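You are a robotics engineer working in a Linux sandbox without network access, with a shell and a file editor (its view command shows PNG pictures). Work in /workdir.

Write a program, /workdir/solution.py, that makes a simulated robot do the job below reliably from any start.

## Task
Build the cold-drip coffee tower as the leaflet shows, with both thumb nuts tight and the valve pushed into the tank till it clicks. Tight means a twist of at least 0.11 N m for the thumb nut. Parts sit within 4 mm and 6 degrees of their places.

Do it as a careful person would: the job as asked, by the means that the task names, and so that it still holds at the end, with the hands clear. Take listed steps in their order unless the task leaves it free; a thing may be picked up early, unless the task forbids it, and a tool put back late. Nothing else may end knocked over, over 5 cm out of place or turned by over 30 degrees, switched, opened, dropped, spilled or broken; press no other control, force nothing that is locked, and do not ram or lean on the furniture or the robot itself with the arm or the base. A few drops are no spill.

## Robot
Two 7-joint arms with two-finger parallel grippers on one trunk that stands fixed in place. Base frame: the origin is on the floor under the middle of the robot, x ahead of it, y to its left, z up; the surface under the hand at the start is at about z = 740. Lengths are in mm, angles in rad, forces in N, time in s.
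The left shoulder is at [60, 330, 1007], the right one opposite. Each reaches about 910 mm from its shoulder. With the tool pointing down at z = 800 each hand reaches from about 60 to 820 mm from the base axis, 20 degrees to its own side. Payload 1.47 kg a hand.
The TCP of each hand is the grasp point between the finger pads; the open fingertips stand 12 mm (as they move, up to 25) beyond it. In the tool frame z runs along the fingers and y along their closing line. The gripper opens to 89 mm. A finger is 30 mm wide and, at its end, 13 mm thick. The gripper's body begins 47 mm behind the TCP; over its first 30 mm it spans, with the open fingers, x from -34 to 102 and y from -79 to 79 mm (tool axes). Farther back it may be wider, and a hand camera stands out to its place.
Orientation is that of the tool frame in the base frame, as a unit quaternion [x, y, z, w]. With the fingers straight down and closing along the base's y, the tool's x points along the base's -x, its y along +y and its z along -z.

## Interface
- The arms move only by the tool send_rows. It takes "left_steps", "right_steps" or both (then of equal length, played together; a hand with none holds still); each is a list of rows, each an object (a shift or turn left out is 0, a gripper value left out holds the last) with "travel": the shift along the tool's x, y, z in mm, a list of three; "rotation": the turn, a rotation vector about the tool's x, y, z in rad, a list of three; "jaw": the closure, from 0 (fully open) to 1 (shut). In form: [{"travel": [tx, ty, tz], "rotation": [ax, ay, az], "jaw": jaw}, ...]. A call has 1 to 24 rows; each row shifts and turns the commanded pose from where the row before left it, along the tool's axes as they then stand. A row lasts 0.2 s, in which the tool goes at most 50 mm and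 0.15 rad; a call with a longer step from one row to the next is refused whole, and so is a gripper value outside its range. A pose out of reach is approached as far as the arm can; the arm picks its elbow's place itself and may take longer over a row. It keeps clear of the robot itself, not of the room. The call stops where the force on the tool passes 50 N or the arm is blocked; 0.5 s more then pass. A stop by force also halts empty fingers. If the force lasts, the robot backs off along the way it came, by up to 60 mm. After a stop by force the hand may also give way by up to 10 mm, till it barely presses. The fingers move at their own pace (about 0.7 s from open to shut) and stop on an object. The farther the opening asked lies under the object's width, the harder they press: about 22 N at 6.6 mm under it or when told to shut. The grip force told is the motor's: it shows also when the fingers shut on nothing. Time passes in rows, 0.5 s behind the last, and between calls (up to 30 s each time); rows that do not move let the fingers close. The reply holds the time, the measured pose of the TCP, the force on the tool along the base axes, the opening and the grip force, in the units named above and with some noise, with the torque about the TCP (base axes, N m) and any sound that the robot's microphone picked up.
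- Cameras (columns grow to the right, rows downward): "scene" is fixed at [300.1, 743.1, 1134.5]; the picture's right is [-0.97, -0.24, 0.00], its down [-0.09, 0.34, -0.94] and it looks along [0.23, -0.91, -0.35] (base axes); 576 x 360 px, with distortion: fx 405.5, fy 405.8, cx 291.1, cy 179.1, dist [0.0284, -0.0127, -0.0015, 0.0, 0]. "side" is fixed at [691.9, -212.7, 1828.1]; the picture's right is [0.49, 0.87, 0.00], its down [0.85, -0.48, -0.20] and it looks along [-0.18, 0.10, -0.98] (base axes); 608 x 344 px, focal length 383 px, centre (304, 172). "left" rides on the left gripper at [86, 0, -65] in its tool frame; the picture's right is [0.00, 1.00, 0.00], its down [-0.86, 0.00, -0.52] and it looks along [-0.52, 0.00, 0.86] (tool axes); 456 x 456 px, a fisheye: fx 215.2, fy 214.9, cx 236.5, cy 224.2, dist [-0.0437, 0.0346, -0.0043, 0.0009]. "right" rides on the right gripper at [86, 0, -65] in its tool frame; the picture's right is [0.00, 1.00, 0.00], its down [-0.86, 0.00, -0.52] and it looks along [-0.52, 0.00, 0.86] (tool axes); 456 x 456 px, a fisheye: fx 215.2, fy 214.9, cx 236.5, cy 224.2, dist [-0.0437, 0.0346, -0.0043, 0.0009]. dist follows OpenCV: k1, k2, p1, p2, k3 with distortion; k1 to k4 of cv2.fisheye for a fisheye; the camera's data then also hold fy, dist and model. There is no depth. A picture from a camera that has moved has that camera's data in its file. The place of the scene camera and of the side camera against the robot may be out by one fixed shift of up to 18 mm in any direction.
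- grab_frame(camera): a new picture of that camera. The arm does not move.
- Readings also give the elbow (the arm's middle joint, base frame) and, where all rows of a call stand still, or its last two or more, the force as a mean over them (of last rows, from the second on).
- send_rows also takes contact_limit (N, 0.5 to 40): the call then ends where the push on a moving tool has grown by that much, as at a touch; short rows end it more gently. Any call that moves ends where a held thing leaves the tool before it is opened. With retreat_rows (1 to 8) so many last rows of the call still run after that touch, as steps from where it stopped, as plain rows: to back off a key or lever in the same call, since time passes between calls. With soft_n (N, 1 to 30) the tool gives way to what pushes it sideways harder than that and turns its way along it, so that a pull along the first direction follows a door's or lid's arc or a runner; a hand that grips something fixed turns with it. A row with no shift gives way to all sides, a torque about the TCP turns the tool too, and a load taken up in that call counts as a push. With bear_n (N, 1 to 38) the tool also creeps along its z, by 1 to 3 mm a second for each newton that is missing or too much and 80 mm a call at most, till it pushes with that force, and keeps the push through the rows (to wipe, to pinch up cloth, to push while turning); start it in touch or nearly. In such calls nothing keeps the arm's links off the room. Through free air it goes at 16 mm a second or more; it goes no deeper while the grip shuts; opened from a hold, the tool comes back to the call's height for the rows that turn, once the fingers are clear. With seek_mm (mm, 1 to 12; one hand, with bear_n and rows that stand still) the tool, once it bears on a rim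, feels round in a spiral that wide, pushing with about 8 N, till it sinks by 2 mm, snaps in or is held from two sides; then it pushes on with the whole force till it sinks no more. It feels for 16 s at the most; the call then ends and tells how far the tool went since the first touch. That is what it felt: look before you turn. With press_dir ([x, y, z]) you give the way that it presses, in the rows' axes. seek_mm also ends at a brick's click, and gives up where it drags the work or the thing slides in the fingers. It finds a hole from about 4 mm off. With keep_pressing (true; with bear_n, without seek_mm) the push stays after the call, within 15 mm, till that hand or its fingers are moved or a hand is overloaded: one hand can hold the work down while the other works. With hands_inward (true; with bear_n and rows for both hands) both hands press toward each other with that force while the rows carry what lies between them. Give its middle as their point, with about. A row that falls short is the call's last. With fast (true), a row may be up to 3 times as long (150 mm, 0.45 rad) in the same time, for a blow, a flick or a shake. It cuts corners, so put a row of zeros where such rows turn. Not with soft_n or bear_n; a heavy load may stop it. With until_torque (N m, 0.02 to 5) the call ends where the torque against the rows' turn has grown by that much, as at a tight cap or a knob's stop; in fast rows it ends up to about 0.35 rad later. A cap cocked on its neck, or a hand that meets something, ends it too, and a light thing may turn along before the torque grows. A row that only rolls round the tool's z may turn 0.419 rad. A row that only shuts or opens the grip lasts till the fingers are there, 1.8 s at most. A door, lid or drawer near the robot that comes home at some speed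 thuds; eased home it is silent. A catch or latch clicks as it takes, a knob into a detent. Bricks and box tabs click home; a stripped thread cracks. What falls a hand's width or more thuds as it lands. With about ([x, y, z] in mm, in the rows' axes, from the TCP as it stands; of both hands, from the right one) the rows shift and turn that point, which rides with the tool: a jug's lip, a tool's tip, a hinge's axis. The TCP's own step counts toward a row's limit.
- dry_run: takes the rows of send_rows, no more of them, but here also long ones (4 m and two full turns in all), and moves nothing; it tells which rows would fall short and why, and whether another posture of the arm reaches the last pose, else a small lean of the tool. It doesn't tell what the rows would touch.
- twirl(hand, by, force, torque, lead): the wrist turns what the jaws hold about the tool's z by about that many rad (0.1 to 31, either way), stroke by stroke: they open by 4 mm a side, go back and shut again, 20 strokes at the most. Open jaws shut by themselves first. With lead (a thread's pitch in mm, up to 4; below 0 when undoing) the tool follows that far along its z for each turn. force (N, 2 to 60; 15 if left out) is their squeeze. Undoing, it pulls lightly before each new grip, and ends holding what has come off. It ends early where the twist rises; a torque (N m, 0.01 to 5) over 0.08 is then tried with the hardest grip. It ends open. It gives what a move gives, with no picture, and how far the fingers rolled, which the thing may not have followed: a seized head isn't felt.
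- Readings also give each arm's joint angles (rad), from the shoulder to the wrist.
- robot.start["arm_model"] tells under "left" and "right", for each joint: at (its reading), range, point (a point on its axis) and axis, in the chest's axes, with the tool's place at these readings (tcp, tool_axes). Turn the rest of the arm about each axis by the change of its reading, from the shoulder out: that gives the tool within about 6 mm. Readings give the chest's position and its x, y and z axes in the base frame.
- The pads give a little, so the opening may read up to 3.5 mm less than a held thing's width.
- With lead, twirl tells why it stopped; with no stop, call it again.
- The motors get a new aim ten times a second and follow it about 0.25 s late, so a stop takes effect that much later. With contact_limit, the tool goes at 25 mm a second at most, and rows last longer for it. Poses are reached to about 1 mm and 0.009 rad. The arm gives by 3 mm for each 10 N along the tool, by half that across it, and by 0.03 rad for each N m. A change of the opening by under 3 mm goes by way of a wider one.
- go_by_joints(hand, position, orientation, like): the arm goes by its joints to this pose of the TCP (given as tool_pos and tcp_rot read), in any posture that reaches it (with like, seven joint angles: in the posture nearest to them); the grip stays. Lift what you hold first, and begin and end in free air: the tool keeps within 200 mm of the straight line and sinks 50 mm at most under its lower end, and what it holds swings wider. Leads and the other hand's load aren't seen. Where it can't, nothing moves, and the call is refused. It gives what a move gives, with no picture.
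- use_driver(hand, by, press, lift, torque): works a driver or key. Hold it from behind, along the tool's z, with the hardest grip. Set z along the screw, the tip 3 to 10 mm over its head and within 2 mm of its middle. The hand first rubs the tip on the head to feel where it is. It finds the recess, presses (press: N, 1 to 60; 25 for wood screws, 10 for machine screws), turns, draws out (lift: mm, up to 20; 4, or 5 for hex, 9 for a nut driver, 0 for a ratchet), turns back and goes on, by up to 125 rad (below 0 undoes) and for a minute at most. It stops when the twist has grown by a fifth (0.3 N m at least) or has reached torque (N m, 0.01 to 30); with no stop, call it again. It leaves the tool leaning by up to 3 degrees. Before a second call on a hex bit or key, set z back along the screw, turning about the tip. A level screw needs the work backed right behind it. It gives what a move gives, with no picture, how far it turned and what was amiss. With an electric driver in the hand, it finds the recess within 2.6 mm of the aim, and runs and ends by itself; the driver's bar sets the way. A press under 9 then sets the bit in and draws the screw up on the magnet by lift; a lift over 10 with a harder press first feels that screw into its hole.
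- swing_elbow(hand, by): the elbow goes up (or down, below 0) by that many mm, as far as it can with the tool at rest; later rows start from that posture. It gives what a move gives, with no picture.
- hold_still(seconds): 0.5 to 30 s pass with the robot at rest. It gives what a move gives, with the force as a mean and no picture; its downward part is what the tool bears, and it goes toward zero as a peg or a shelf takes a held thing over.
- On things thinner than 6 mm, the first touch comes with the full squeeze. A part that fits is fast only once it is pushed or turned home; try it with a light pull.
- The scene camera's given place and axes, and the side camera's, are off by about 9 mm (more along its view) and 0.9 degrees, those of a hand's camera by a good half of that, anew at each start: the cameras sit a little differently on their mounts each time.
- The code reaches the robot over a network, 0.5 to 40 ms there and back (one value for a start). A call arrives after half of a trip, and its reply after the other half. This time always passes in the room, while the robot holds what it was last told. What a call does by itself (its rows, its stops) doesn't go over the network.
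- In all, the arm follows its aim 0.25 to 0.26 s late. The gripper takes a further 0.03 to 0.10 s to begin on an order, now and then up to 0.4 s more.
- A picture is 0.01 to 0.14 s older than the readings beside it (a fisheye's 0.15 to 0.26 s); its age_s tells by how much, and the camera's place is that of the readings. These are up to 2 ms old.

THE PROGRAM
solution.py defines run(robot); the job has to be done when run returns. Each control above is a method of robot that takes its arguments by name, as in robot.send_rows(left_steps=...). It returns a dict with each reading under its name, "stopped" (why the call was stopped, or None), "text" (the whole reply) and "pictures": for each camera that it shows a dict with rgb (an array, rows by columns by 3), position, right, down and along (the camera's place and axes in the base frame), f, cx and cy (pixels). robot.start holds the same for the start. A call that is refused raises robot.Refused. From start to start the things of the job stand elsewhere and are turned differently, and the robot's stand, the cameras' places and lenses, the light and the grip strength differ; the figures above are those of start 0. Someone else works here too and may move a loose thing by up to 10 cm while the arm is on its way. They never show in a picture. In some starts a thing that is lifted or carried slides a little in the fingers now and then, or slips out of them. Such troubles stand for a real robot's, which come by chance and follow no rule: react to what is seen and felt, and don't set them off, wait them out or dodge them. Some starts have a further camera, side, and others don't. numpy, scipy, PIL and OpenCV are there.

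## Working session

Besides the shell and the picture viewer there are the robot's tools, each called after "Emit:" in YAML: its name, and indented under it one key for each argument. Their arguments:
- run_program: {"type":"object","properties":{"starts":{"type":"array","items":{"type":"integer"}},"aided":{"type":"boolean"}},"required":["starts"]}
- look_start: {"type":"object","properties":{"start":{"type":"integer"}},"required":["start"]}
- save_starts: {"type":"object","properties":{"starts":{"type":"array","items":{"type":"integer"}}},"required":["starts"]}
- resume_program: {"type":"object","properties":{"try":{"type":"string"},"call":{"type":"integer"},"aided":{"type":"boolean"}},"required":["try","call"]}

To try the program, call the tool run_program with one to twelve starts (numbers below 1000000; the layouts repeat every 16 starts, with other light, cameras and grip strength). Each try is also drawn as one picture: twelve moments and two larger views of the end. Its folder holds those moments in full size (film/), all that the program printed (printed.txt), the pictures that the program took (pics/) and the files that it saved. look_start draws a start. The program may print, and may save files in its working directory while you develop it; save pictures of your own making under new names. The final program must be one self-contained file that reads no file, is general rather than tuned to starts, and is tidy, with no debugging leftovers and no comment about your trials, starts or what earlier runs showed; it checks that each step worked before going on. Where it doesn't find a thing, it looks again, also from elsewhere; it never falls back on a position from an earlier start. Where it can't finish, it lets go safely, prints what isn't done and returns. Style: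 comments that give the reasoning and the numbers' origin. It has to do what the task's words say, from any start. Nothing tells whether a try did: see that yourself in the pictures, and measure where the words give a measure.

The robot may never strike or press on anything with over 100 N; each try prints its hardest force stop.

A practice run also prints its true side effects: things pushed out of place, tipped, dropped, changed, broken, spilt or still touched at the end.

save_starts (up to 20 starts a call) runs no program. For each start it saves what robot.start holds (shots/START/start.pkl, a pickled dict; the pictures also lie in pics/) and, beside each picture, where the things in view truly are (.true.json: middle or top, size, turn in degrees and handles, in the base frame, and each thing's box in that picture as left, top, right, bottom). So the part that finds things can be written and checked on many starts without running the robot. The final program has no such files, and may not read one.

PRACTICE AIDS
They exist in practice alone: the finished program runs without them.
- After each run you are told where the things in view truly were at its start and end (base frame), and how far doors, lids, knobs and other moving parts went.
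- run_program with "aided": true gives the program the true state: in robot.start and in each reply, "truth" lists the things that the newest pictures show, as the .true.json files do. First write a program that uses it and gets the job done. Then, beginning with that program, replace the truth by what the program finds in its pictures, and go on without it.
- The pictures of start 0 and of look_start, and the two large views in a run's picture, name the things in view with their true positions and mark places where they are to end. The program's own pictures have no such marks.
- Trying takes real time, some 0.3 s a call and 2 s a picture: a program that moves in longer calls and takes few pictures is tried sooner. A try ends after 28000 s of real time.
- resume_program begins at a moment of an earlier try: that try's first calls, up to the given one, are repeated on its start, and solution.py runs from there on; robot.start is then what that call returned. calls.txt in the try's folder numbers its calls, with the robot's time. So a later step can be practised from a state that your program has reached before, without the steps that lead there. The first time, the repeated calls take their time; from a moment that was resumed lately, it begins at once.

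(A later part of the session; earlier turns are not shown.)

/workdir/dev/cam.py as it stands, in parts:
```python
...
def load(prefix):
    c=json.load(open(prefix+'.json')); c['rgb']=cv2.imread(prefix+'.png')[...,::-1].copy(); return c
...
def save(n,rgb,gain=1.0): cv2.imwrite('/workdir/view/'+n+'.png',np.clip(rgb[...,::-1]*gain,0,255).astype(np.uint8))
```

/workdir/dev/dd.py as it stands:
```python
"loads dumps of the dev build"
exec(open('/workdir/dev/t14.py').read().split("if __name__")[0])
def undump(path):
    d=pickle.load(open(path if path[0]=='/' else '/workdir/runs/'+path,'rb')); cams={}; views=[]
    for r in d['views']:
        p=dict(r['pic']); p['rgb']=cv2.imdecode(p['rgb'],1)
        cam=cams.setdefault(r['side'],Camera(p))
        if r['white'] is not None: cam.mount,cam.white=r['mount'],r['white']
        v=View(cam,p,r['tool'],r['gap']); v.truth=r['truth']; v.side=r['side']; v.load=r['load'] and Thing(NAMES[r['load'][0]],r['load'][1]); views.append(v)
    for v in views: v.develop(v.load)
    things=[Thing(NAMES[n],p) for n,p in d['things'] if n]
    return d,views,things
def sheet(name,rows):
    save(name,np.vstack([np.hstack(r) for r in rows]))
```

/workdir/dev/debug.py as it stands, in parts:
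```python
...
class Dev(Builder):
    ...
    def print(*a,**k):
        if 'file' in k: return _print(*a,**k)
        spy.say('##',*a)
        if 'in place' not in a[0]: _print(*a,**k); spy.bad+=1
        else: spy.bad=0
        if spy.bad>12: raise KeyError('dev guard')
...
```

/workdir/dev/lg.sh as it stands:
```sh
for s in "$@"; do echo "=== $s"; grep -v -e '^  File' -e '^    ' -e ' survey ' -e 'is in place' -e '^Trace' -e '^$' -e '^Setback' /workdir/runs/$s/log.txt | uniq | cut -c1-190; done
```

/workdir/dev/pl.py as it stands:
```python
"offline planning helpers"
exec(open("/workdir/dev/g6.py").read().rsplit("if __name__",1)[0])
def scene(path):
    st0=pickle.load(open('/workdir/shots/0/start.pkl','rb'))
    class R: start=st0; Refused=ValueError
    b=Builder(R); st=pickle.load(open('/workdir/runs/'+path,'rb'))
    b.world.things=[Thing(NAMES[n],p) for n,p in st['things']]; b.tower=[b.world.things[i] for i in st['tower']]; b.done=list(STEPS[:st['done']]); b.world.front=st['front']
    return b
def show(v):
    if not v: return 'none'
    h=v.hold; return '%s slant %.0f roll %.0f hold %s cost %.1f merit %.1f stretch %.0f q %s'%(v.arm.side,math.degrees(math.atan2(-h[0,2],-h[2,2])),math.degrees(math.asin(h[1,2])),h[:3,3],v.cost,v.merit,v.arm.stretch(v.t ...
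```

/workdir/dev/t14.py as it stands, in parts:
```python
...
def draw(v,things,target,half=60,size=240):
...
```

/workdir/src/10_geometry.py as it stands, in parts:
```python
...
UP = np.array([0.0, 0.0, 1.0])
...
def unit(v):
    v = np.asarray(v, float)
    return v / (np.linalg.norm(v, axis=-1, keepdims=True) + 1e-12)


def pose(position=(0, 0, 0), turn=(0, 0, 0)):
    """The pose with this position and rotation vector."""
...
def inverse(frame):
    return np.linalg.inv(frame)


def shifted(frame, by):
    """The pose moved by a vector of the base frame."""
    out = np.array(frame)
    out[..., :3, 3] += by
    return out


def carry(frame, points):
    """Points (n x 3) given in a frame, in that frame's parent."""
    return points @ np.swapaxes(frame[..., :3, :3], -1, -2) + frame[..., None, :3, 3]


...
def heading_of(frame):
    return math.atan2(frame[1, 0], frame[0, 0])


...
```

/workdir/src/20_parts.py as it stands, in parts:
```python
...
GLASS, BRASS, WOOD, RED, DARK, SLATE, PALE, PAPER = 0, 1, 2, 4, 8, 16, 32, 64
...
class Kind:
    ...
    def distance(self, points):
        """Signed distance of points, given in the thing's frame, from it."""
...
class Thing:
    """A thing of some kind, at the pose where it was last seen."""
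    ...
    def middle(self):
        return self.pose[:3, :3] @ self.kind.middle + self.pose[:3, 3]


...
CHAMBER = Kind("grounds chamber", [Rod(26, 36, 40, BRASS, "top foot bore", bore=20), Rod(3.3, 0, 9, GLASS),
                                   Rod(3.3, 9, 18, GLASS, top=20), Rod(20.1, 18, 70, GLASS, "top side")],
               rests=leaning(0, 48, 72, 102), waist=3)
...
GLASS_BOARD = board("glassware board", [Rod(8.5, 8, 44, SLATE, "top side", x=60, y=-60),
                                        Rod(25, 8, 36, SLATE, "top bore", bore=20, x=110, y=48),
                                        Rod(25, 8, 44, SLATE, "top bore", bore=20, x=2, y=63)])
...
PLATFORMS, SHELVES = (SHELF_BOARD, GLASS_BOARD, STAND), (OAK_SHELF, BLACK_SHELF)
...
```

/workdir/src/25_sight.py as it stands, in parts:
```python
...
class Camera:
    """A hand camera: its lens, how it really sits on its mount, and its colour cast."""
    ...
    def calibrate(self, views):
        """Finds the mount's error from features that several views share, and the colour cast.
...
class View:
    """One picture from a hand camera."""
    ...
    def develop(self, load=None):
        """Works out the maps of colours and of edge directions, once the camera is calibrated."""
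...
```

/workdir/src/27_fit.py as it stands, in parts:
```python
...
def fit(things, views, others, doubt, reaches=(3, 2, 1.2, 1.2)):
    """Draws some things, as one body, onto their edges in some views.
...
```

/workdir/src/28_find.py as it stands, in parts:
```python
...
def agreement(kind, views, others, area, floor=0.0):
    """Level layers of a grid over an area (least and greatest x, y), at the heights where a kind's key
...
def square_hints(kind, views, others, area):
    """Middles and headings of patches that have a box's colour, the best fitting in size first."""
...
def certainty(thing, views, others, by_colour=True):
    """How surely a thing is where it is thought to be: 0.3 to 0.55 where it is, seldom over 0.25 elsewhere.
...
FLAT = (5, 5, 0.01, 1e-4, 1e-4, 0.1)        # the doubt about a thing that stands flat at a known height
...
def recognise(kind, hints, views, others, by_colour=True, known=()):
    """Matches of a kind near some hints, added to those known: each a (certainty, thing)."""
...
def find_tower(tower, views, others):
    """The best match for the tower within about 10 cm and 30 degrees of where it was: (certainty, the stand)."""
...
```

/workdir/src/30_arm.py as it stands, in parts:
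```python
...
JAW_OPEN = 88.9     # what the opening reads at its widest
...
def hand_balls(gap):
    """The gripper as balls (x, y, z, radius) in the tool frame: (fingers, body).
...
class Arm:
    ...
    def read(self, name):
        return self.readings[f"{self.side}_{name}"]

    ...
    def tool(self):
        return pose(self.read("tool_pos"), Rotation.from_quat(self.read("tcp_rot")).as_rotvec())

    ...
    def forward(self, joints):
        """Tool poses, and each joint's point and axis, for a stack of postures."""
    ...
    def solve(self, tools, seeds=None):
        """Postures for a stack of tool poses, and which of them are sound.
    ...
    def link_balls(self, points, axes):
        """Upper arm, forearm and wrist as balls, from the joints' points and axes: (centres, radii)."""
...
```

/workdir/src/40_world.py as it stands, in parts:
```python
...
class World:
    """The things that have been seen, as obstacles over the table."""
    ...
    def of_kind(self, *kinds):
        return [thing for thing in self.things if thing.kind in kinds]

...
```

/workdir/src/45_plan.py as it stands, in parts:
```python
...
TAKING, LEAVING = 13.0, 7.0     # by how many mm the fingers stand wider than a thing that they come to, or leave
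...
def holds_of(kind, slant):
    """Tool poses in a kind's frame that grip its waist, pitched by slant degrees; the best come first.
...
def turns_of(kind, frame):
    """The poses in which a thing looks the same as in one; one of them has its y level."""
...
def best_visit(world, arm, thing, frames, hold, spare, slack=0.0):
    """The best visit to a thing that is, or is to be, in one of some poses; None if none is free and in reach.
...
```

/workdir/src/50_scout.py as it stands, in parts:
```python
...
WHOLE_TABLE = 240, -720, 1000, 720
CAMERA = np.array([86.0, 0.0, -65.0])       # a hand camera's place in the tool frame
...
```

```bash
cd /workdir; bash dev/lg.sh 031_start84 | grep -e tower -e seat -e '##' -e '==' -e again| cut -c1-150 | tail -32; ls runs/031_start84/*.pkl | tail -8; bash dev/lg.sh 031_start80 | sed -n '/== grounds/,/== filter/p' | cut -c1-170 | head -40; ls runs/031_start91 runs/031_start91/pics | head -20
```

```text
166 313   tower True 3  c 0.43 err [0.7 0.6 0. ] tilt 0/0 yaw 0.3 | host err [0.7 0.6 0. ] tilt 0/0 yaw 0.3
180 338   tower True 3  c 0.44 err [ 0.  1. -0.] tilt 0/0 yaw 0.3 | host err [ 0.  1. -0.] tilt 0/0 yaw 0.3
180 338   seat c 0.45 err [ 0.8  0.1 -0.1] tilt 0/0 z 21.4 cpu 54
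180 338 == reach
180 338 == oak shelf
205 384   tower True 3  c 0.37 err [-0.6  0.1  0. ] tilt 0/0 yaw 0.5 | host err [-0.6  0.1  0. ] tilt 0/0 yaw 0.5
220 412   tower True 3  c 0.43 err [-0.9 -0.   0. ] tilt 0/0 yaw 0.4 | host err [-0.9 -0.   0. ] tilt 0/0 yaw 0.4
220 412   seat c 0.35 err [-0.8 -0.8  0.9] tilt 0/0 yaw -0.0 z 135.4 cpu 63
220 412 == grounds chamber
244 455   tower True 3  c 0.40 err [ 0.5  0.5 -0. ] tilt 0/0 yaw 0.2 | host err [ 0.7 -0.2  0.5] tilt 0/0 yaw -0.2
258 482   tower True 3  c 0.44 err [ 0.8  0.9 -0. ] tilt 0/0 yaw 0.3 | host err [1.3 0.2 0.3] tilt 0/0 yaw -0.0
258 482   seat c 0.46 err [1.2 0.7 0.2] tilt 0/0 z 110.2 cpu 75
258 482 == filter disc
282 534   tower True 3  c 0.46 err [ 0.7  0.9 -0. ] tilt 0/0 yaw 0.2 | host err [0.9 0.7 0.3] tilt 0/0
296 554   tower True 3  c 0.46 err [ 0.6  0.9 -0. ] tilt 0/0 yaw 0.4 | host err [0.9 0.8 0.2] tilt 0/0
296 554   seat c 0.37 err [ 0.6  0.5 -1.1] tilt 1/0 z 129.9 cpu 92
296 554 == drip spreader
319 592   tower True 3  c 0.45 err [ 0.8  0.6 -0. ] tilt 0/0 yaw 0.3 | host err [1.  0.5 0.1] tilt 0/0
333 612   tower True 3  c 0.46 err [ 0.6  0.9 -0. ] tilt 0/0 yaw 0.5 | host err [0.9 0.9 0.1] tilt 0/0
333 612   seat c 0.43 err [0.2 0.7 0.7] tilt 1/0 z 173.0 cpu 97
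333 612 == black shelf
371 686 ## Setback: the stand is nowhere to be seen.
400 738   tower True 6  c 0.52 err [-0.   0.7 -0. ] tilt 0/0 yaw 0.3 | host err [-0.   0.7 -0. ] tilt 0/0 yaw 0.3
400 738 == black shelf
424 781   tower True 3  c 0.33 err [-1.1 -0.1 -0. ] tilt 0/0 yaw 0.7 | host err [-1.1 -0.1 -0. ] tilt 0/0 yaw 0.7
438 804   tower False 3  c 0.39 err [ 3. 11.  0.] tilt 0/0 yaw 1.1 | host err [ 3. 11.  0.] tilt 0/0 yaw 1.1
438 804 ## Looking for the black shelf again.
607 1116   seat c 0.17 err [ 3.1 10.8  1.4] tilt 1/0 yaw 0.5 z 225.9 cpu 152
607 1116 ## Setback: the black shelf is nowhere to be seen.
607 1116 ## Giving up: the same step has failed again and again
<run_path>.Setback: the same step has failed again and again
611 1130 ## Not done: black shelf, thumb nut, thumb nut, water tank, drip valve, tank lid.
runs/031_start84/state104.pkl
runs/031_start84/state143.pkl
runs/031_start84/state180.pkl
runs/031_start84/state220.pkl
runs/031_start84/state258.pkl
runs/031_start84/state296.pkl
runs/031_start84/state333.pkl
runs/031_start84/state400.pkl
187 347 == grounds chamber
196 362   confirm False 3 [] err [ 77.4 -83.1  11. ] tilt 0/72
196 362   stray grounds chamber err [ 77.4 -83.1  11. ] tilt 0/72
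196 362 ## Looking for the grounds chamber again.
214 391   found again grounds chamber [ 595. -379.  773.] err [ 0.1 -0.1  0.6] tilt 72/72
224 412   confirm True 3 [(0.42, 72), (0.42, 72), (0.26, 49), (0.42, 72), (0.36, 104)] err [-0.1  0.1  0.5] tilt 72/72
224 412   grasp right slant 30 roll 0 hold [ 6.9  0.  80.7] cost 7.0 [-0.4  0.9 -0.   1.1  0.7  1.8 -1. ]
227 419   met stopped in row 9 (right hand): the force on the tool changed by as much as was asked; the  [  6.7 -25.8  20. ] [-0.1 -0.  -0.3] F [0.6, -0.2, 0.1] [0.01, 0.
227 419 ## Setback: the fingers met something on their way in.
247 448   tower True 6  c 0.49 err [ 0.  -0.3  0. ] tilt 0/0 yaw 0.5 | host err [ 0.  -0.3  0. ] tilt 0/0 yaw 0.5
247 448 == grounds chamber
257 469   confirm True 3 [(0.44, 72), (0.44, 72), (0.44, 72), (0.38, 105)] err [ 0.5 -0.2  0.6] tilt 72/72
257 469   grasp right slant 30 roll 0 hold [ 2.9  0.  82.7] cost 9.8 [-0.4  0.9 -0.2  1.1  0.8  1.8 -1.1]
260 477   met stopped in row 16 (right hand): the force on the tool changed by as much as was asked; the [ 1.4 -4.1  2.8] [-0.1  0.1  0.1] F [-0.9, 0.0, 0.1] [0.02, -0.03
260 477 ## Setback: the fingers met something on their way in.
280 506   tower True 6  c 0.50 err [ 0.1 -0.4 -0. ] tilt 0/0 yaw 0.5 | host err [ 0.1 -0.4 -0. ] tilt 0/0 yaw 0.5
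280 506 == grounds chamber
289 521   confirm False 3 [(0.06, 0), (0.08, 47), (0.07, 9), (0.18, 68)] err [ 0.5 -0.2  0.6] tilt 72/72
289 521 ## Looking for the grounds chamber again.
366 651     adopt
368 658     astray left [-0.98 -0.45  1.32  2.29  0.51  1.03  2.36] [ 0.4  -0.09  0.03  2.32  0.    0.92  2.75] 1.8
378 672     adopt
403 721     astray right [ 0.82  0.52 -1.11  1.84  0.53  1.11  2.41] [-0.07  0.27 -0.06  1.86  0.02  1.    2.75] 2.0
428 767     adopt
436 782     astray left [-0.18  0.8   0.78  1.25 -0.56  1.31  0.85] [ 0.32  0.66 -0.02  1.27  0.01  1.21  0.57] 1.4
440 788     adopt
462 826     astray right [ 0.38  0.56 -1.19  1.86  0.57  1.12  1.45] [-0.59  0.26 -0.04  1.89  0.01  1.    1.83] 2.5
466 832     adopt
499 892     adopt
510 905 ## Setback: the grounds chamber is nowhere to be seen.
532 950   tower True 6  c 0.50 err [ 0.  -0.5 -0. ] tilt 0/0 yaw 0.5 | host err [ 0.  -0.5 -0. ] tilt 0/0 yaw 0.5
532 950 == grounds chamber
572 1020     astray right [ 0.57 -1.   -0.54  2.15 -0.47  1.89 -0.95] [-0.35 -0.74 -0.14  2.18 -0.09  1.69 -1.51] 2.6
575 1030     adopt
602 1073   confirm True 3 [(0.43, 72), (0.43, 72), (0.28, 49), (0.44, 72), (0.39, 105)] err [ 0.4 -0.1  0.7] tilt 72/72
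611 1089   confirm True 6 [(0.44, 72), (0.44, 72), (0.44, 72), (0.35, 102)] err [ 0.8 -0.2  0.5] tilt 72/72
611 1089   grasp right slant -60 roll 0 hold [-15.7   0.   65.9] cost -3.1 [ 0.1  0.9 -0.5  0.9  0.2  1.8 -2.3]
616 1099   held gap 40.0
626 1116   grip change [0. 0. 0.] [0. 0. 0.] c 0.00 err [-0.7 -0.3  0.9] tilt 39/40 | prior err [-0.7 -0.3  0.9] tilt 39/40
626 1116   tower True 3  c 0.41 err [ 0.7 -0.5  0. ] tilt 0/0 yaw 0.5 | host err [1.6 0.1 0.5] tilt 0/0 yaw 0.3
runs/031_start91:
calls.txt
film
film.png
log.txt
pics
printed.txt
solution.py

runs/031_start91/pics:
000_left.json
000_left.png
000_right.json
000_right.png
000_scene.json
000_scene.png
000_side.json
000_side.png
007_left.json
007_left.png
```

View /workdir/runs/031_start91/film.png

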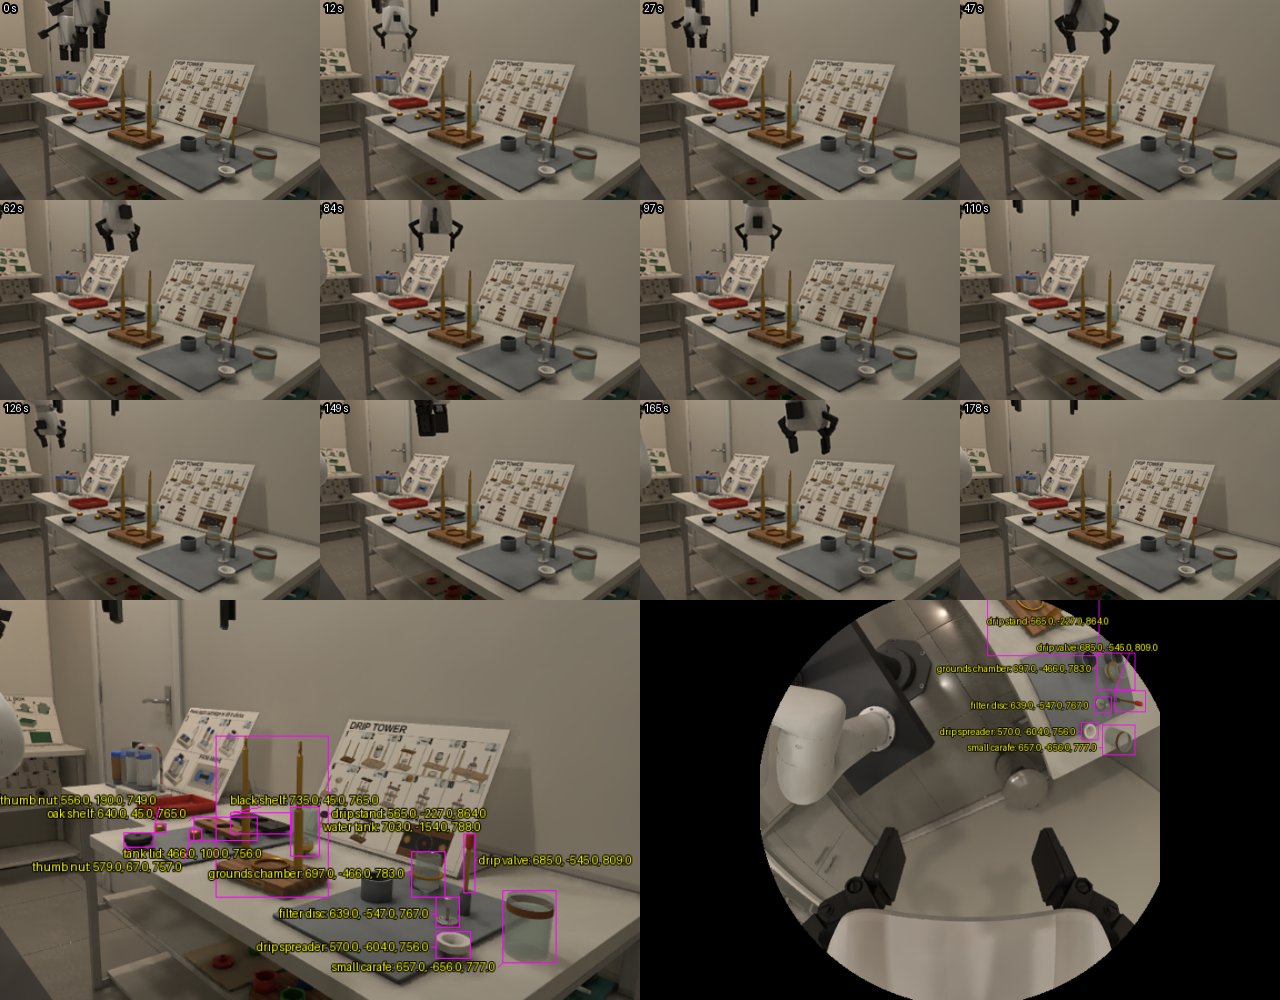

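```bash
cd /workdir; cat dev/data.py; ls runs/031_start91/pics/*.png | wc -l; cat runs/031_start91/pics/007_left.json | head -c 700; cat runs/031_start91/log.txt | head -5; ls dev
```

```text
"loads the src modules and the survey data"
import sys,pickle,glob,time,os
for f in sorted(glob.glob('/workdir/src/*.py')): exec(compile(open(f).read(),f,'exec'))
cv2.setNumThreads(1)
np.set_printoptions(precision=2,suppress=True,linewidth=200)
def save(n,rgb,gain=1.0): cv2.imwrite('/workdir/view/'+n+'.png',np.clip(rgb[...,::-1]*gain,0,255).astype(np.uint8))
SURVEYS=sorted(glob.glob('/workdir/runs/01[34]*/survey.pkl'))
NAMES={'drip stand':STAND,'small carafe':CARAFE,'oak shelf':OAK_SHELF,'grounds chamber':CHAMBER,'filter disc':FILTER,'drip spreader':SPREADER,'black shelf':BLACK_SHELF,'thumb nut':NUT,'water tank':TANK,'drip valve':VALVE,'tank lid':LID,'glassware board':GLASS_BOARD,'shelf board':SHELF_BOARD,'tower leaflet':LEAFLET,'scrap tray':TRAY}
def views_of(log):
    cams={}; views=[]
    for r in log:
        s=r.get('side') or list(r['pictures'])[0]; p=r['pictures'][s]; rd=r['readings']
        if s not in cams: cams[s]=Camera(p)
        v=View(cams[s],p,pose(rd[s+'_tool_pos'],Rotation.from_quat(rd[s+'_tcp_rot']).as_rotvec()),rd[s+'_finger_gap']); v.tag=r.get('tag'); v.truth=r['truth']; v.side=s; views.append(v)
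    return cams,views
def true_thing(t):
    k=NAMES[t['name']]; a=math.radians(t['yaw'])
    if k is LEAFLET:
        T=pose([*t['centre'][:2],740],[0,0,a])@pose([0,-96.5,0],[math.pi/3,0,0])
    else: T=pose([*t['centre'][:2],t['foot_top_z'][0]],[0,0,a+(math.pi/2 if k in (GLASS_BOARD,SHELF_BOARD,TRAY) else 0)])
    th=Thing(k,T); th.t=t; return th
def true_things(views):
    out={}
    for v in views:
        for t in v.truth:
            if t['name'] not in NAMES: continue
            key=t['name'] if t['name']!='thumb nut' else (round(t['centre'][0]/8),round(t['centre'][1]/8))
            out.setdefault(key,true_thing(t))
    return list(out.values())
def load(path,tags='good'):
    if tags=='good' and not os.path.exists(path+'.calgood'): tags=None
    c=path+'.cal%s'%(tags or '')
    log=pickle.load(open(path,'rb'))['log'] if path.endswith('.pkl') else [pickle.load(open(f,'rb')) for f in sorted(glob.glob(path+'/snap_*.pkl'))]
    cams,views=views_of(log)
    if not os.path.exists(c):
        for s,cam in cams.items(): cam.calibrate([v for v in views if v.side==s and (tags is None or v.tag==tags)])
        pickle.dump({s:(cam.mount,cam.white) for s,cam in cams.items()},open(c,'wb'))
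    for s,x in pickle.load(open(c,'rb')).items(): cams[s].mount,cams[s].white=x
    for v in views: v.develop()
    return cams,views
def best_truth(t,views,others):
    "the true pose of a tilted thing: its azimuth by trial"
    k=t.kind; P=spin(np.arange(0,6.28,.1))@pose(turn=[math.radians(t.t['tilt']),0,0])
    P[:,:3,3]=t.t['centre']-carry(P,k.middle[None])[:,0]; th=Thing(k,P[0]); vs=best_views(th,views,others)
    e,c=likeness(k,P,vs); th.pose=P[e.argmax()]; th.t=t.t; return th,vs
34
{"position": [331.8, 118.3, 1099.5], "right": [-0.1562, 0.9877, 0.002], "down": [0.6836, 0.1067, 0.7219], "along": [0.7128, 0.1141, -0.6919], "f": 215.2, "cx": 236.5, "cy": 224.2, "fy": 214.9, "dist": [-0.0437, 0.0346, -0.0043, 0.0009], "model": "fisheye", "age_s": 0.204}24 40     adopt
52 93     adopt
103 173 ## Giving up: the glassware board is nowhere to be seen
103 173 Traceback (most recent call last):
  File "solution.py", line 2309, in run
__pycache__
arm_overlay.py
ba.py
base.py
cam.py
collect.py
data.py
dd.py
debug.py
ed.py
ev.sh
g1.py
g2.py
g3.py
g4.py
g5.py
g6.py
g7.py
g8.py
h1.py
h2.py
h3.py
h4.py
h5.py
h6.py
kin.py
lab.py
lay.py
lg.sh
mk.sh
p1.py
pl.py
t1.py
t10.py
t11.py
t12.py
t13.py
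t14.py
t15.py
t16.py
t2.py
t3.py
t4.py
t5.py
t6.py
t7.py
t8.py
t9.py
truth.py
```

```bash
cd /workdir; export OMP_NUM_THREADS=1 OPENBLAS_NUM_THREADS=1; cat > dev/rp.py <<'E'
"rebuilds the survey views of any run from its pics folder"
exec(open('/workdir/dev/dd.py').read())
import json
_r,_a=np.array([0,1.,0]),unit([-0.52,0,0.86]); NOM=np.eye(4); NOM[:3,:3]=np.array([_r,np.cross(_a,_r),_a]).T; NOM[:3,3]=CAMERA
def pics_of(run,count=None):
    cams={}; views=[]
    fs=[f for f in sorted(glob.glob('/workdir/runs/%s/pics/*_[lr]*.json'%run),key=lambda f:int(os.path.basename(f).split('_')[0])) if '/000_' not in f and 'true' not in f]
    for f in fs[:count]:
        p=json.load(open(f)); p['rgb']=cv2.imread(f[:-4]+'png')[...,::-1].copy(); s=f[:-5].split('_')[-1]
        cam=cams.setdefault(s,Camera(p))
        given=pose(p['position'],Rotation.from_matrix(np.array([p['right'],p['down'],p['along']]).T).as_rotvec())
        v=View(cam,p,given@inverse(NOM),JAW_OPEN); v.side=s; v.name=os.path.basename(f); views.append(v)
    for s,cam in cams.items(): cam.calibrate([v for v in views if v.side==s][:6])
    for v in views: v.develop()
    return cams,views
E
cat > /tmp/r1.py <<'E'
exec(open('/workdir/dev/rp.py').read())
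cams,views=pics_of('031_start91'); print([c.white for c in cams.values()])
for vs in views[:12],views:
    hints=square_hints(GLASS_BOARD,vs,[],WHOLE_TABLE); print(hints)
    print([(round(m,2),t.pose[:2,3],round(math.degrees(heading_of(t.pose)))) for m,t in recognise(GLASS_BOARD,hints[:8],vs,[])])
    for pts,share in agreement(GLASS_BOARD,vs,[],WHOLE_TABLE): S=share
rows=[[views[i].rgb for i in (7,9,28)],[np.dstack([(views[i].colours&SLATE>0)*255,(views[i].colours&DARK>0)*255,(views[i].colours&PAPER>0)*255]).astype(np.uint8) for i in (7,9,28)]]
im=np.vstack([np.hstack(r) for r in rows]); S=cv2.resize(S[::-1,::-1]*255,None,fx=2,fy=2); im=np.vstack([im,np.zeros((S.shape[0],im.shape[1],3))]); im[-S.shape[0]:,:S.shape[1]]=S[...,None]
save('a',cv2.resize(im,None,fx=.75,fy=.75,interpolation=cv2.INTER_AREA))
E
timeout 500 python /tmp/r1.py
```

```text
[array([183., 166., 144.]), array([255., 255., 240.])]
[array([622.  ,  88.  ,  -3.14,   0.  ,   0.  ,   0.  ]), array([622.,  88.,   0.,   0.,   0.,   0.])]
[(0.17, array([634.61,  46.67]), -180), (0.21, array([634.13,  46.38]), 0), (np.float64(0.13), array([616.28,  52.46]), 1), (0.0, array([622.,  88.]), -180)]
[]
[]
```

View /workdir/view/a.png

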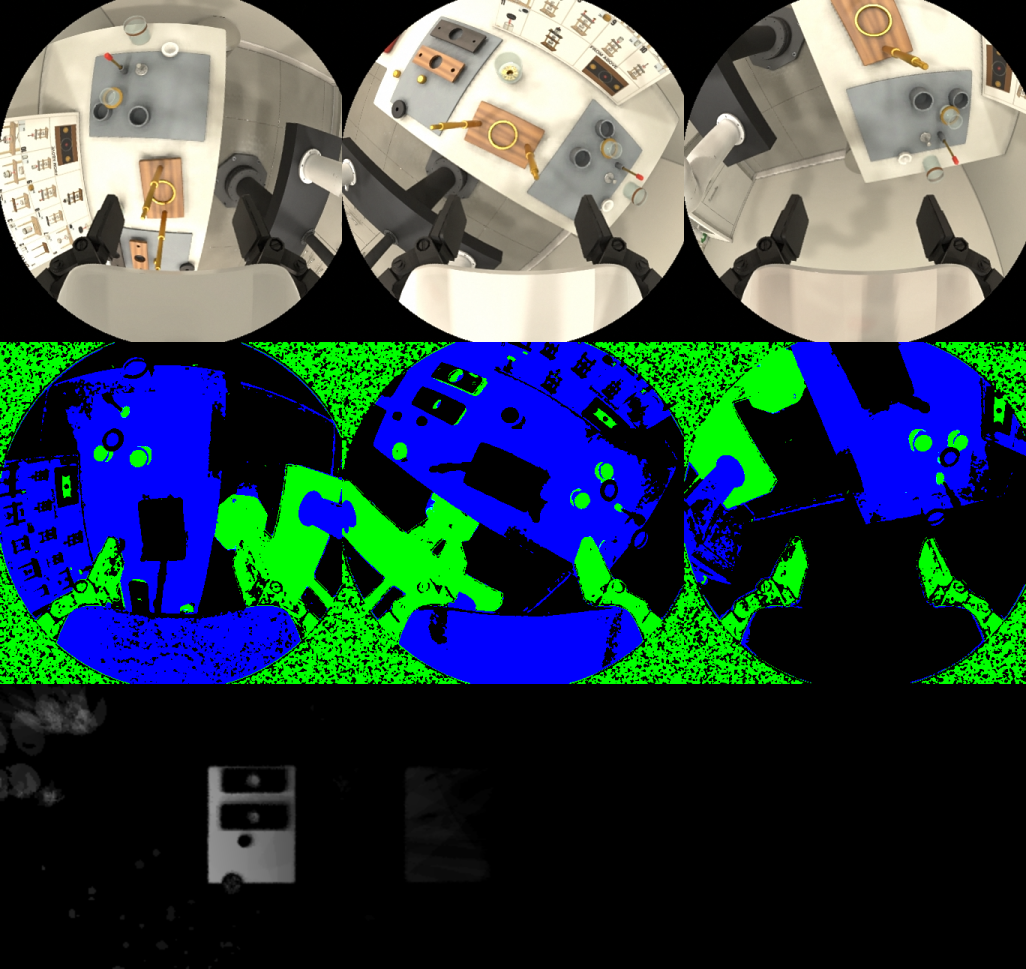

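```bash
cd /workdir; cat > /tmp/w.py <<'E'
import glob,pickle,numpy as np
W=[]
for r in sorted(glob.glob('runs/0[23]*')):
    f=sorted(glob.glob(r+'/state*.pkl'))
    if f and r[5:8] not in('027','028','029','024','025'):
        for s,(m,w) in zip('lr',pickle.load(open(f[0],'rb'))['cams']): W.append((w.max(),r[5:]+s,w))
seen=set(); W=[w for w in W if not (w[1][4:] in seen or seen.add(w[1][4:]))]
W.sort(key=lambda x:x[0]); print(len(W))
for w in W[:8]+W[-14:]: print(w[1],w[2])
print(np.percentile([w[0] for w in W],[10,25,50,75,90]))
print([ (w[1],w[2]) for w in W if 'start84' in w[1] or 'start80' in w[1]])
E
python /tmp/w.py; ls runs/031_start84/d*tower* | tail -6; bash dev/lg.sh 031_start84 | sed -n '/== black shelf/,$p' | cut -c1-200 | head -24
```

```text
98
020_start25l [129. 124. 113.]
031_start93l [130. 126. 112.]
026_start32l [130. 131. 124.]
020_start25r [139. 133. 121.]
021_start18l [139. 136. 128.]
031_start90r [133. 139. 138.]
023_start31r [140. 136. 126.]
026_start40l [137. 140. 136.]
026_start45l [173. 168. 157.]
021_start23r [174. 166. 148.]
026_start52l [174. 169. 150.]
023_start22r [175. 167. 159.]
030_start68r [175. 167. 151.]
023_start29l [177.  169.  150.5]
026_start52r [178. 176. 160.]
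021_start23l [179. 174. 156.]
026_start42r [183. 178. 163.]
023_start29r [184. 179. 164.]
023_start20r [187. 180. 164.]
026_start45r [198. 195. 183.]
023_start20l [200. 186. 166.]
030_start69l [192. 197. 200.]
[141.7  148.   157.   165.75 175.  ]
[('031_start80r', array([157., 157., 150.])), ('031_start80l', array([160., 160., 150.])), ('031_start84r', array([160., 153., 138.])), ('031_start84l', array([167., 159., 147.]))]
runs/031_start84/d023_tower.pkl
runs/031_start84/d024_tower.pkl
runs/031_start84/d027_tower.pkl
runs/031_start84/d029_tower.pkl
runs/031_start84/d032_tower.pkl
runs/031_start84/d033_tower.pkl
333 612 == black shelf
343 633   confirm True 3 [(0.39, 0), (0.42, 0), (0.39, 0)] err [-1.2 -0.1  0.5] tilt 0/0 yaw -0.5
343 633   grasp left slant -0 roll 0 hold [ 8.   0.  16.7] cost -7.1 [ 0.2  1.   0.   0.9 -0.   1.2 -2.2]
348 642   held gap 58.0
358 656   grip change [0. 0. 0.] [0. 0. 0.] c 0.30 err [ 0.1  0.  -0.1] tilt 0/0 yaw 0.4 | prior err [ 0.1  0.  -0.1] tilt 0/0 yaw 0.4
371 686 ## Setback: the stand is nowhere to be seen.
371 686   set down [650.5 137.3 760. ]
372 694     astray left [ 0.83  0.84 -0.68  1.51  0.58  1.    1.56] [ 0.39  0.71 -0.08  1.53  0.06  0.9   1.85] 1.5
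374 695   grip change [0. 0. 0.] [0. 0. 0.] c 0.42 err [ 0.3  0.6 -0.4] tilt 0/0 yaw -0.3 | prior err [ 0.3  0.6 -0.4] tilt 0/0 yaw -0.3
375 698     astray left [ 0.84  0.85 -0.7   1.5   0.6   1.02  1.55] [ 0.39  0.71 -0.08  1.53  0.06  0.9   1.85] 0.9
376 700   let go: off plan [-0.6 -0.   0.1] pokes [20.1]
389 725     adopt
400 738   tower True 6  c 0.52 err [-0.   0.7 -0. ] tilt 0/0 yaw 0.3 | host err [-0.   0.7 -0. ] tilt 0/0 yaw 0.3
400 738 == black shelf
410 759   confirm True 3 [(0.41, 0), (0.4, 1), (0.41, 0)] err [-0.8  0.3  0.5] tilt 0/0 yaw 0.5
410 759   grasp left slant -0 roll 0 hold [-0.   0.  15.7] cost -10.0 [ 0.4  0.7 -0.2  1.6  0.2  0.9 -2.2]
415 768   held gap 57.9
424 781   grip change [0. 0. 0.] [0. 0. 0.] c 0.26 err [-0.1  0.1  0.1] tilt 0/0 yaw -0.2 | prior err [-0.1  0.1  0.1] tilt 0/0 yaw -0.2
424 781   tower True 3  c 0.33 err [-1.1 -0.1 -0. ] tilt 0/0 yaw 0.7 | host err [-1.1 -0.1 -0. ] tilt 0/0 yaw 0.7
427 792   let go: off plan [ 1.   0.5 -0.4] pokes [224.6]
438 804   tower False 3  c 0.39 err [ 3. 11.  0.] tilt 0/0 yaw 1.1 | host err [ 3. 11.  0.] tilt 0/0 yaw 1.1
438 804 ## Looking for the black shelf again.
448 831     adopt
487 899     adopt
```

```bash
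cd /workdir; export OMP_NUM_THREADS=1 OPENBLAS_NUM_THREADS=1; python - <<'E'
import cv2,glob,numpy as np
R=[]
for f in glob.glob('runs/0[23]*/pics/000_[lr]*.png')+glob.glob('shots/*/pics/*_[lr]*t.png'):
    im=cv2.imread(f); c=im[60:330,60:400].reshape(-1,3); R.append((np.percentile(c.max(1),97),c.mean(),f))
R.sort(); print(len(R))
for r in R[:6]+R[-10:]: print('%.0f %.0f %s'%r)
fs=['runs/031_start91/pics/000_right.png','runs/031_start91/pics/000_left.png',R[0][2],R[-2][2]]
cv2.imwrite('view/a.png',cv2.resize(np.hstack([cv2.imread(f) for f in fs]),None,fx=.6,fy=.6,interpolation=cv2.INTER_AREA))
E
```

```text
104
131 71 shots/8/pics/000_right.png
137 76 runs/030_start76/pics/000_right.png
139 77 runs/031_start93/pics/000_left.png
141 88 runs/031_start83/pics/000_left.png
142 89 runs/030_start67/pics/000_left.png
143 81 runs/031_start90/pics/000_right.png
197 108 runs/026_start29/pics/000_left.png
197 123 shots/3/pics/000_left.png
198 109 shots/1/pics/000_right.png
202 116 runs/026_start42/pics/000_right.png
203 114 shots/1/pics/000_left.png
205 117 runs/026_start45/pics/000_right.png
208 120 runs/030_start69/pics/000_left.png
209 108 runs/026_start20/pics/000_right.png
221 121 runs/026_start20/pics/000_left.png
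255 146 runs/031_start91/pics/000_right.png
```

View /workdir/view/a.png

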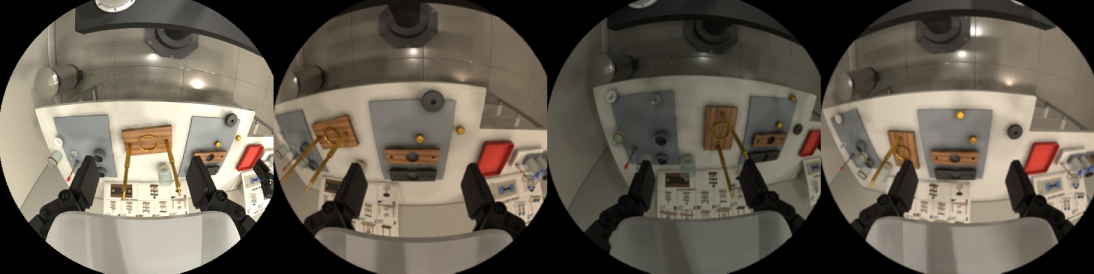

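Emit:
save_starts:
  starts: [200,201,202,203,204,205,206,207,208,209,210,211,212,213,214,215,216,217,218,219]

```text
shots/200: start.pkl, pics/000_scene.true.json, pics/000_right.true.json, pics/000_left.true.json, pics/000_side.true.json
shots/201: start.pkl, pics/000_scene.true.json, pics/000_right.true.json, pics/000_left.true.json, pics/000_side.true.json
shots/202: start.pkl, pics/000_scene.true.json, pics/000_right.true.json, pics/000_left.true.json, pics/000_side.true.json
shots/203: start.pkl, pics/000_scene.true.json, pics/000_right.true.json, pics/000_left.true.json, pics/000_side.true.json
shots/204: start.pkl, pics/000_scene.true.json, pics/000_right.true.json, pics/000_left.true.json, pics/000_side.true.json
shots/205: start.pkl, pics/000_scene.true.json, pics/000_right.true.json, pics/000_left.true.json, pics/000_side.true.json
shots/206: start.pkl, pics/000_scene.true.json, pics/000_right.true.json, pics/000_left.true.json, pics/000_side.true.json
shots/207: start.pkl, pics/000_scene.true.json, pics/000_right.true.json, pics/000_left.true.json, pics/000_side.true.json
shots/208: start.pkl, pics/000_scene.true.json, pics/000_right.true.json, pics/000_left.true.json, pics/000_side.true.json
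shots/209: start.pkl, pics/000_scene.true.json, pics/000_right.true.json, pics/000_left.true.json, pics/000_side.true.json
shots/210: start.pkl, pics/000_scene.true.json, pics/000_right.true.json, pics/000_left.true.json, pics/000_side.true.json
shots/211: start.pkl, pics/000_scene.true.json, pics/000_right.true.json, pics/000_left.true.json, pics/000_side.true.json
shots/212: start.pkl, pics/000_scene.true.json, pics/000_right.true.json, pics/000_left.true.json, pics/000_side.true.json
shots/213: start.pkl, pics/000_scene.true.json, pics/000_right.true.json, pics/000_left.true.json, pics/000_side.true.json
shots/214: start.pkl, pics/000_scene.true.json, pics/000_right.true.json, pics/000_left.true.json, pics/000_side.true.json
shots/215: start.pkl, pics/000_scene.true.json, pics/000_right.true.json, pics/000_left.true.json, pics/000_side.true.json
shots/216: start.pkl, pics/000_scene.true.json, pics/000_right.true.json, pics/000_left.true.json, pics/000_side.true.json
shots/217: start.pkl, pics/000_scene.true.json, pics/000_right.true.json, pics/000_left.true.json, pics/000_side.true.json
shots/218: start.pkl, pics/000_scene.true.json, pics/000_right.true.json, pics/000_left.true.json, pics/000_side.true.json
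shots/219: start.pkl, pics/000_scene.true.json, pics/000_right.true.json, pics/000_left.true.json, pics/000_side.true.json
```

```bash
cd /workdir; cat > /tmp/ex.py <<'E'
import cv2,glob,numpy as np
R=[]
for f in glob.glob('shots/2??/pics/000_*.png'):
    im=cv2.imread(f); c=im[60:330,60:400].reshape(-1,3); g=cv2.cvtColor(im,cv2.COLOR_BGR2GRAY).astype(np.float32)
    b=c[c.sum(1)>np.percentile(c.sum(1),85)].mean(0); hp=(g-cv2.GaussianBlur(g,None,1))[60:330,60:400]
    R.append((np.percentile(c.max(1),97),(c.max(1)>253).mean(),b[2]/b[0],np.median(np.abs(hp)),np.percentile(np.abs(hp),99)/b.mean(),f))
print(len(R))
for k,n in (0,'bright'),(2,'red/blue'),(3,'noise'),(4,'sharp'):
    R.sort(key=lambda r:r[k]); print(n,'median %.3f'%R[len(R)//2][k],[('%.3g'%r[k],r[5][6:9]+r[5][19:21]) for r in R[:4]+R[-6:]])
E
python /tmp/ex.py
```

```text
80
bright median 171.000 [('125', '200ri'), ('133', '203sc'), ('136', '213le'), ('141', '218ri'), ('216', '210si'), ('222', '209si'), ('223', '206si'), ('227', '208si'), ('230', '201si'), ('234', '213si')]
red/blue median 1.060 [('0.891', '217le'), ('0.943', '204si'), ('0.961', '210si'), ('0.967', '206si'), ('1.15', '213sc'), ('1.16', '205sc'), ('1.17', '205ri'), ('1.17', '201le'), ('1.18', '215sc'), ('1.34', '205le')]
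noise median 0.767 [('0.565', '212ri'), ('0.6', '215ri'), ('0.613', '205ri'), ('0.631', '212le'), ('0.872', '212sc'), ('0.875', '215si'), ('0.902', '209sc'), ('0.956', '207sc'), ('0.963', '213si'), ('1.01', '201sc')]
sharp median 0.137 [('0.0506', '212le'), ('0.0511', '205ri'), ('0.0549', '215ri'), ('0.0588', '206le'), ('0.262', '202si'), ('0.268', '213si'), ('0.268', '207si'), ('0.281', '210si'), ('0.284', '206si'), ('0.333', '215si')]
```

```bash
cd /workdir; export OMP_NUM_THREADS=1 OPENBLAS_NUM_THREADS=1; cat > /tmp/r2.py <<'E'
exec(open('/workdir/dev/dd.py').read())
rows=[]
for f in 'd027_tower','d032_tower','d033_tower':
    d,views,things=undump('031_start84/%s.pkl'%f); tower=[things[i] for i in d['tower']]; loose=[t for t in things if t not in tower]
    print(f,[(t.kind.name,t.middle.round()) for t in loose if t.kind in SHELVES],tower[0].pose[:2,3],[(t['centre'],t['yaw']) for t in views[0].truth if t['name']=='drip stand'])
    trial=[Thing(t.kind,t.pose) for t in tower]
    print(' before',[round(certainty(t,views,trial+loose,False),2) for t in trial])
    fit(trial,views,trial+loose,FLAT,reaches=(5,3,2,1.2,1.2)); print(' fit',trial[0].pose[:2,3],[round(certainty(t,views,trial+loose,False),2) for t in trial])
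    m,s=find_tower(tower,views,loose); print(' found',m,s.pose[:2,3])
    mv=s.pose@inverse(tower[0].pose); trial=[Thing(t.kind,mv@t.pose) for t in tower]; print('  ',[round(certainty(t,views,trial+loose,False),2) for t in trial])
    rows.append([draw(v,tower,tower[0].pose[:3,3]+120*UP,half=130,size=300) for v in views[:3]])
sheet('a',rows)
E
timeout 500 python /tmp/r2.py
```

```text
d027_tower [('black shelf', array([745., 135., 766.]))] [559.6  -64.12] [([559.0, -65.0, 864.0], -5.0)]
 before [0.15, 0.0, 0.22, 0.07, 0.0, 0.15]
 fit [558.43 -65.49] [0.17, 0.0, 0.11, 0.0, 0.0, 0.12]
 found 0.17027157781417807 [558.43 -65.49]
   [0.17, 0.0, 0.11, 0.0, 0.0, 0.12]
d032_tower [('black shelf', array([649., 137., 766.]))] [558.99 -64.34] [([559.0, -65.0, 864.0], -5.0)]
 before [0.25, 0.0, 0.27, 0.0, 0.0, 0.07]
 fit [557.89 -65.09] [0.23, 0.0, 0.33, 0.0, 0.0, 0.04]
 found 0.3311913350749683 [557.89 -65.09]
   [0.23, 0.0, 0.33, 0.0, 0.0, 0.04]
d033_tower [('black shelf', array([558., -65., 970.]))] [557.89 -65.09] [([559.0, -65.0, 864.0], -5.0)]
 before [0.22, 0.23, 0.09, 0.3, 0.0, 0.04]
 fit [557.68 -64.8 ] [0.26, 0.22, 0.0, 0.29, 0.0, 0.06]
 found 0.3926249839207648 [561.99 -54.02]
   [0.11, 0.2, 0.39, 0.0, 0.0, 0.0]
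```

View /workdir/view/a.png

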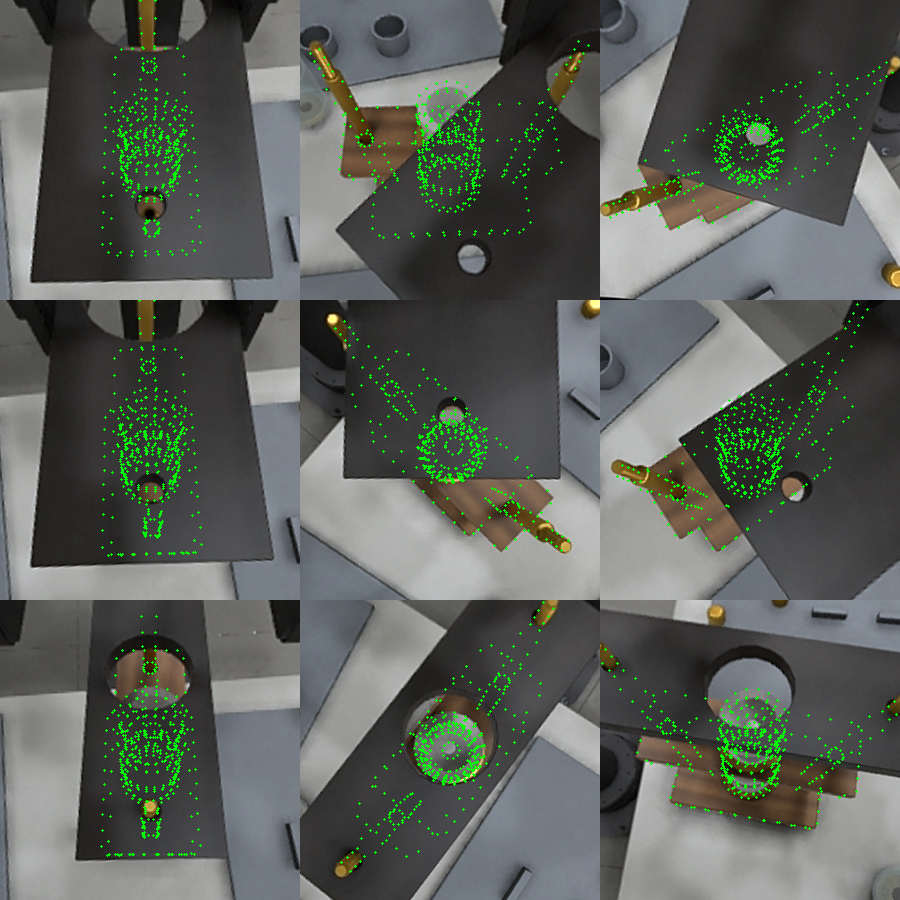

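```bash
cd /workdir; export OMP_NUM_THREADS=1 OPENBLAS_NUM_THREADS=1; for k in 'oak shelf' 'black shelf'; do for r in runs/026* runs/03[01]*; do sed -n "/== $k/,/$k is in place/p" $r/log.txt | grep -o 'tower \(True\|False\) 3 [A-Z]* c [0-9.]*' | awk '{printf "%s ",$NF}'; printf '| '; done; echo; done; cat > /tmp/r3.py <<'E'
exec(open('/workdir/dev/pl.py').read())
import glob
for st,off in ('state187',[6.7,-25.8,20]),('state247',[1.4,-4.1,2.8]):
    b=scene('031_start80/state247.pkl'); part=b.world.of_kind(CHAMBER)[0]; arm=b.arms[1]
    holds=holds_of(CHAMBER,30)[0]; want=[6.9,0,80.7] if st=='state187' else [2.9,0,82.7]
    h=holds[np.linalg.norm(holds[:,:3,3]-want,axis=1).argmin()]
    v=best_visit(b.world,arm,part,turns_of(CHAMBER,part.pose),h,TAKING,0.5); print(show(v),v.tool[:3,3],v.tool[:3,2],v.tool[:3,0])
    T=shifted(v.tool,off); f,body=hand_balls(CHAMBER.width+TAKING); q=arm.solve(T[None],v.empty_posture)[0]
    for t in b.world.things:
        w=World([t]); d=[(t.kind.distance(carry(inverse(t.pose)@T,x[:,:3]))-x[:,3]) for x in (f,body)]
        c,r=arm.link_balls(*arm.forward(q)[1:]); l=(t.kind.distance(carry(inverse(t.pose),c[0]))-r).min()
        if min(d[0].min(),d[1].min(),l)<30: print('  ',t.kind.name,'fingers %.1f body %.1f'%(d[0].min(),d[1].min()),body[d[1].argmin()],'links %.0f'%l)
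E
timeout 300 python /tmp/r3.py; grep -n -E '^ *(22[5-8]|259|26[01])\b' runs/031_start80/calls.txt | cut -c1-200
```

```text
0.45 0.49 | 0.48 0.42 | 0.49 0.42 | 0.40 0.41 | 0.39 0.40 | 0.46 0.36 | 0.14 0.28 0.36 | 0.46 0.46 | 0.48 0.38 | 0.39 0.40 | 0.48 0.44 | 0.43 0.47 | 0.42 0.40 | 0.38 0.39 | 0.37 0.37 | 0.45 0.39 | 0.48 0.43 | 0.41 0.48 | 0.53 0.42 | 0.44 0.49 | 0.46 0.40 | 0.37 0.41 | 0.49 0.38 | 0.41 0.40 | 0.39 0.42 | 0.49 0.44 | 0.39 0.38 | 0.37 0.43 | 0.49 0.39 | 0.35 0.41 | 0.46 0.51 | 0.42 0.38 | 0.45 0.39 | | 0.42 0.38 | 0.48 0.39 | 
0.35 0.37 | 0.32 0.36 | 0.42 0.40 | 0.35 0.35 | 0.41 0.34 | 0.41 0.35 | 0.41 0.49 | 0.40 0.35 | 0.42 0.31 | 0.32 0.37 | 0.38 0.40 | 0.37 0.26 | 0.33 0.31 | 0.44 0.38 | 0.34 0.32 | 0.29 0.35 | 0.45 0.37 | 0.38 0.40 | 0.39 0.33 | 0.41 0.36 | | 0.36 0.35 | 0.35 0.35 | 0.45 0.32 | 0.33 0.32 | 0.43 0.40 | 0.38 0.36 | 0.33 0.39 | 0.41 0.37 | 0.42 0.34 | 0.42 0.40 | 0.45 0.33 | 0.37 0.40 | | 0.46 0.37 | 0.45 0.32 | 
right slant 30 roll 0 hold [ 6.93  0.   80.66] cost 8.7 merit 0.0 stretch 601 q [-0.49  0.86  0.08  1.1   0.63  1.79 -0.16] [ 618.51 -413.71  791.54] [-0.2   0.77 -0.61] [ 0.9  -0.1  -0.42]
   glassware board fingers 2.6 body 30.4 [ -5.    38.6  -23.91  11.  ] links 211
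   drip valve fingers 7.7 body 30.5 [ -5.    38.6  -23.91  11.  ] links 155
   filter disc fingers 64.7 body 9.9 [  0.  70. -56.  13.] links 165
   grounds chamber fingers 21.7 body 56.6 [ -5.   -38.6  -23.91  11.  ] links 233
right slant 30 roll 0 hold [ 2.93  0.   82.66] cost 1.9 merit 0.0 stretch 605 q [-0.48  0.88  0.08  1.07  0.63  1.8  -0.15] [ 622.47 -413.97  789.49] [-0.2   0.77 -0.61] [ 0.9  -0.1  -0.42]
   glassware board fingers 4.4 body 9.7 [ -5.    38.6  -23.91  11.  ] links 184
   drip valve fingers 11.8 body 14.2 [ -5.    38.6  -23.91  11.  ] links 126
   filter disc fingers 79.1 body 8.6 [  0.  68. -74.  15.] links 140
   grounds chamber fingers 6.4 body 31.8 [ -5.   -38.6  -23.91  11.  ] links 204
225:225 415.7 s send_rows
226:226 416.8 s send_rows
227:227 419.1 s send_rows
228:228 420.2 s send_rows
259:259 473.3 s send_rows
260:260 477.2 s send_rows
261:261 478.8 s send_rows
```

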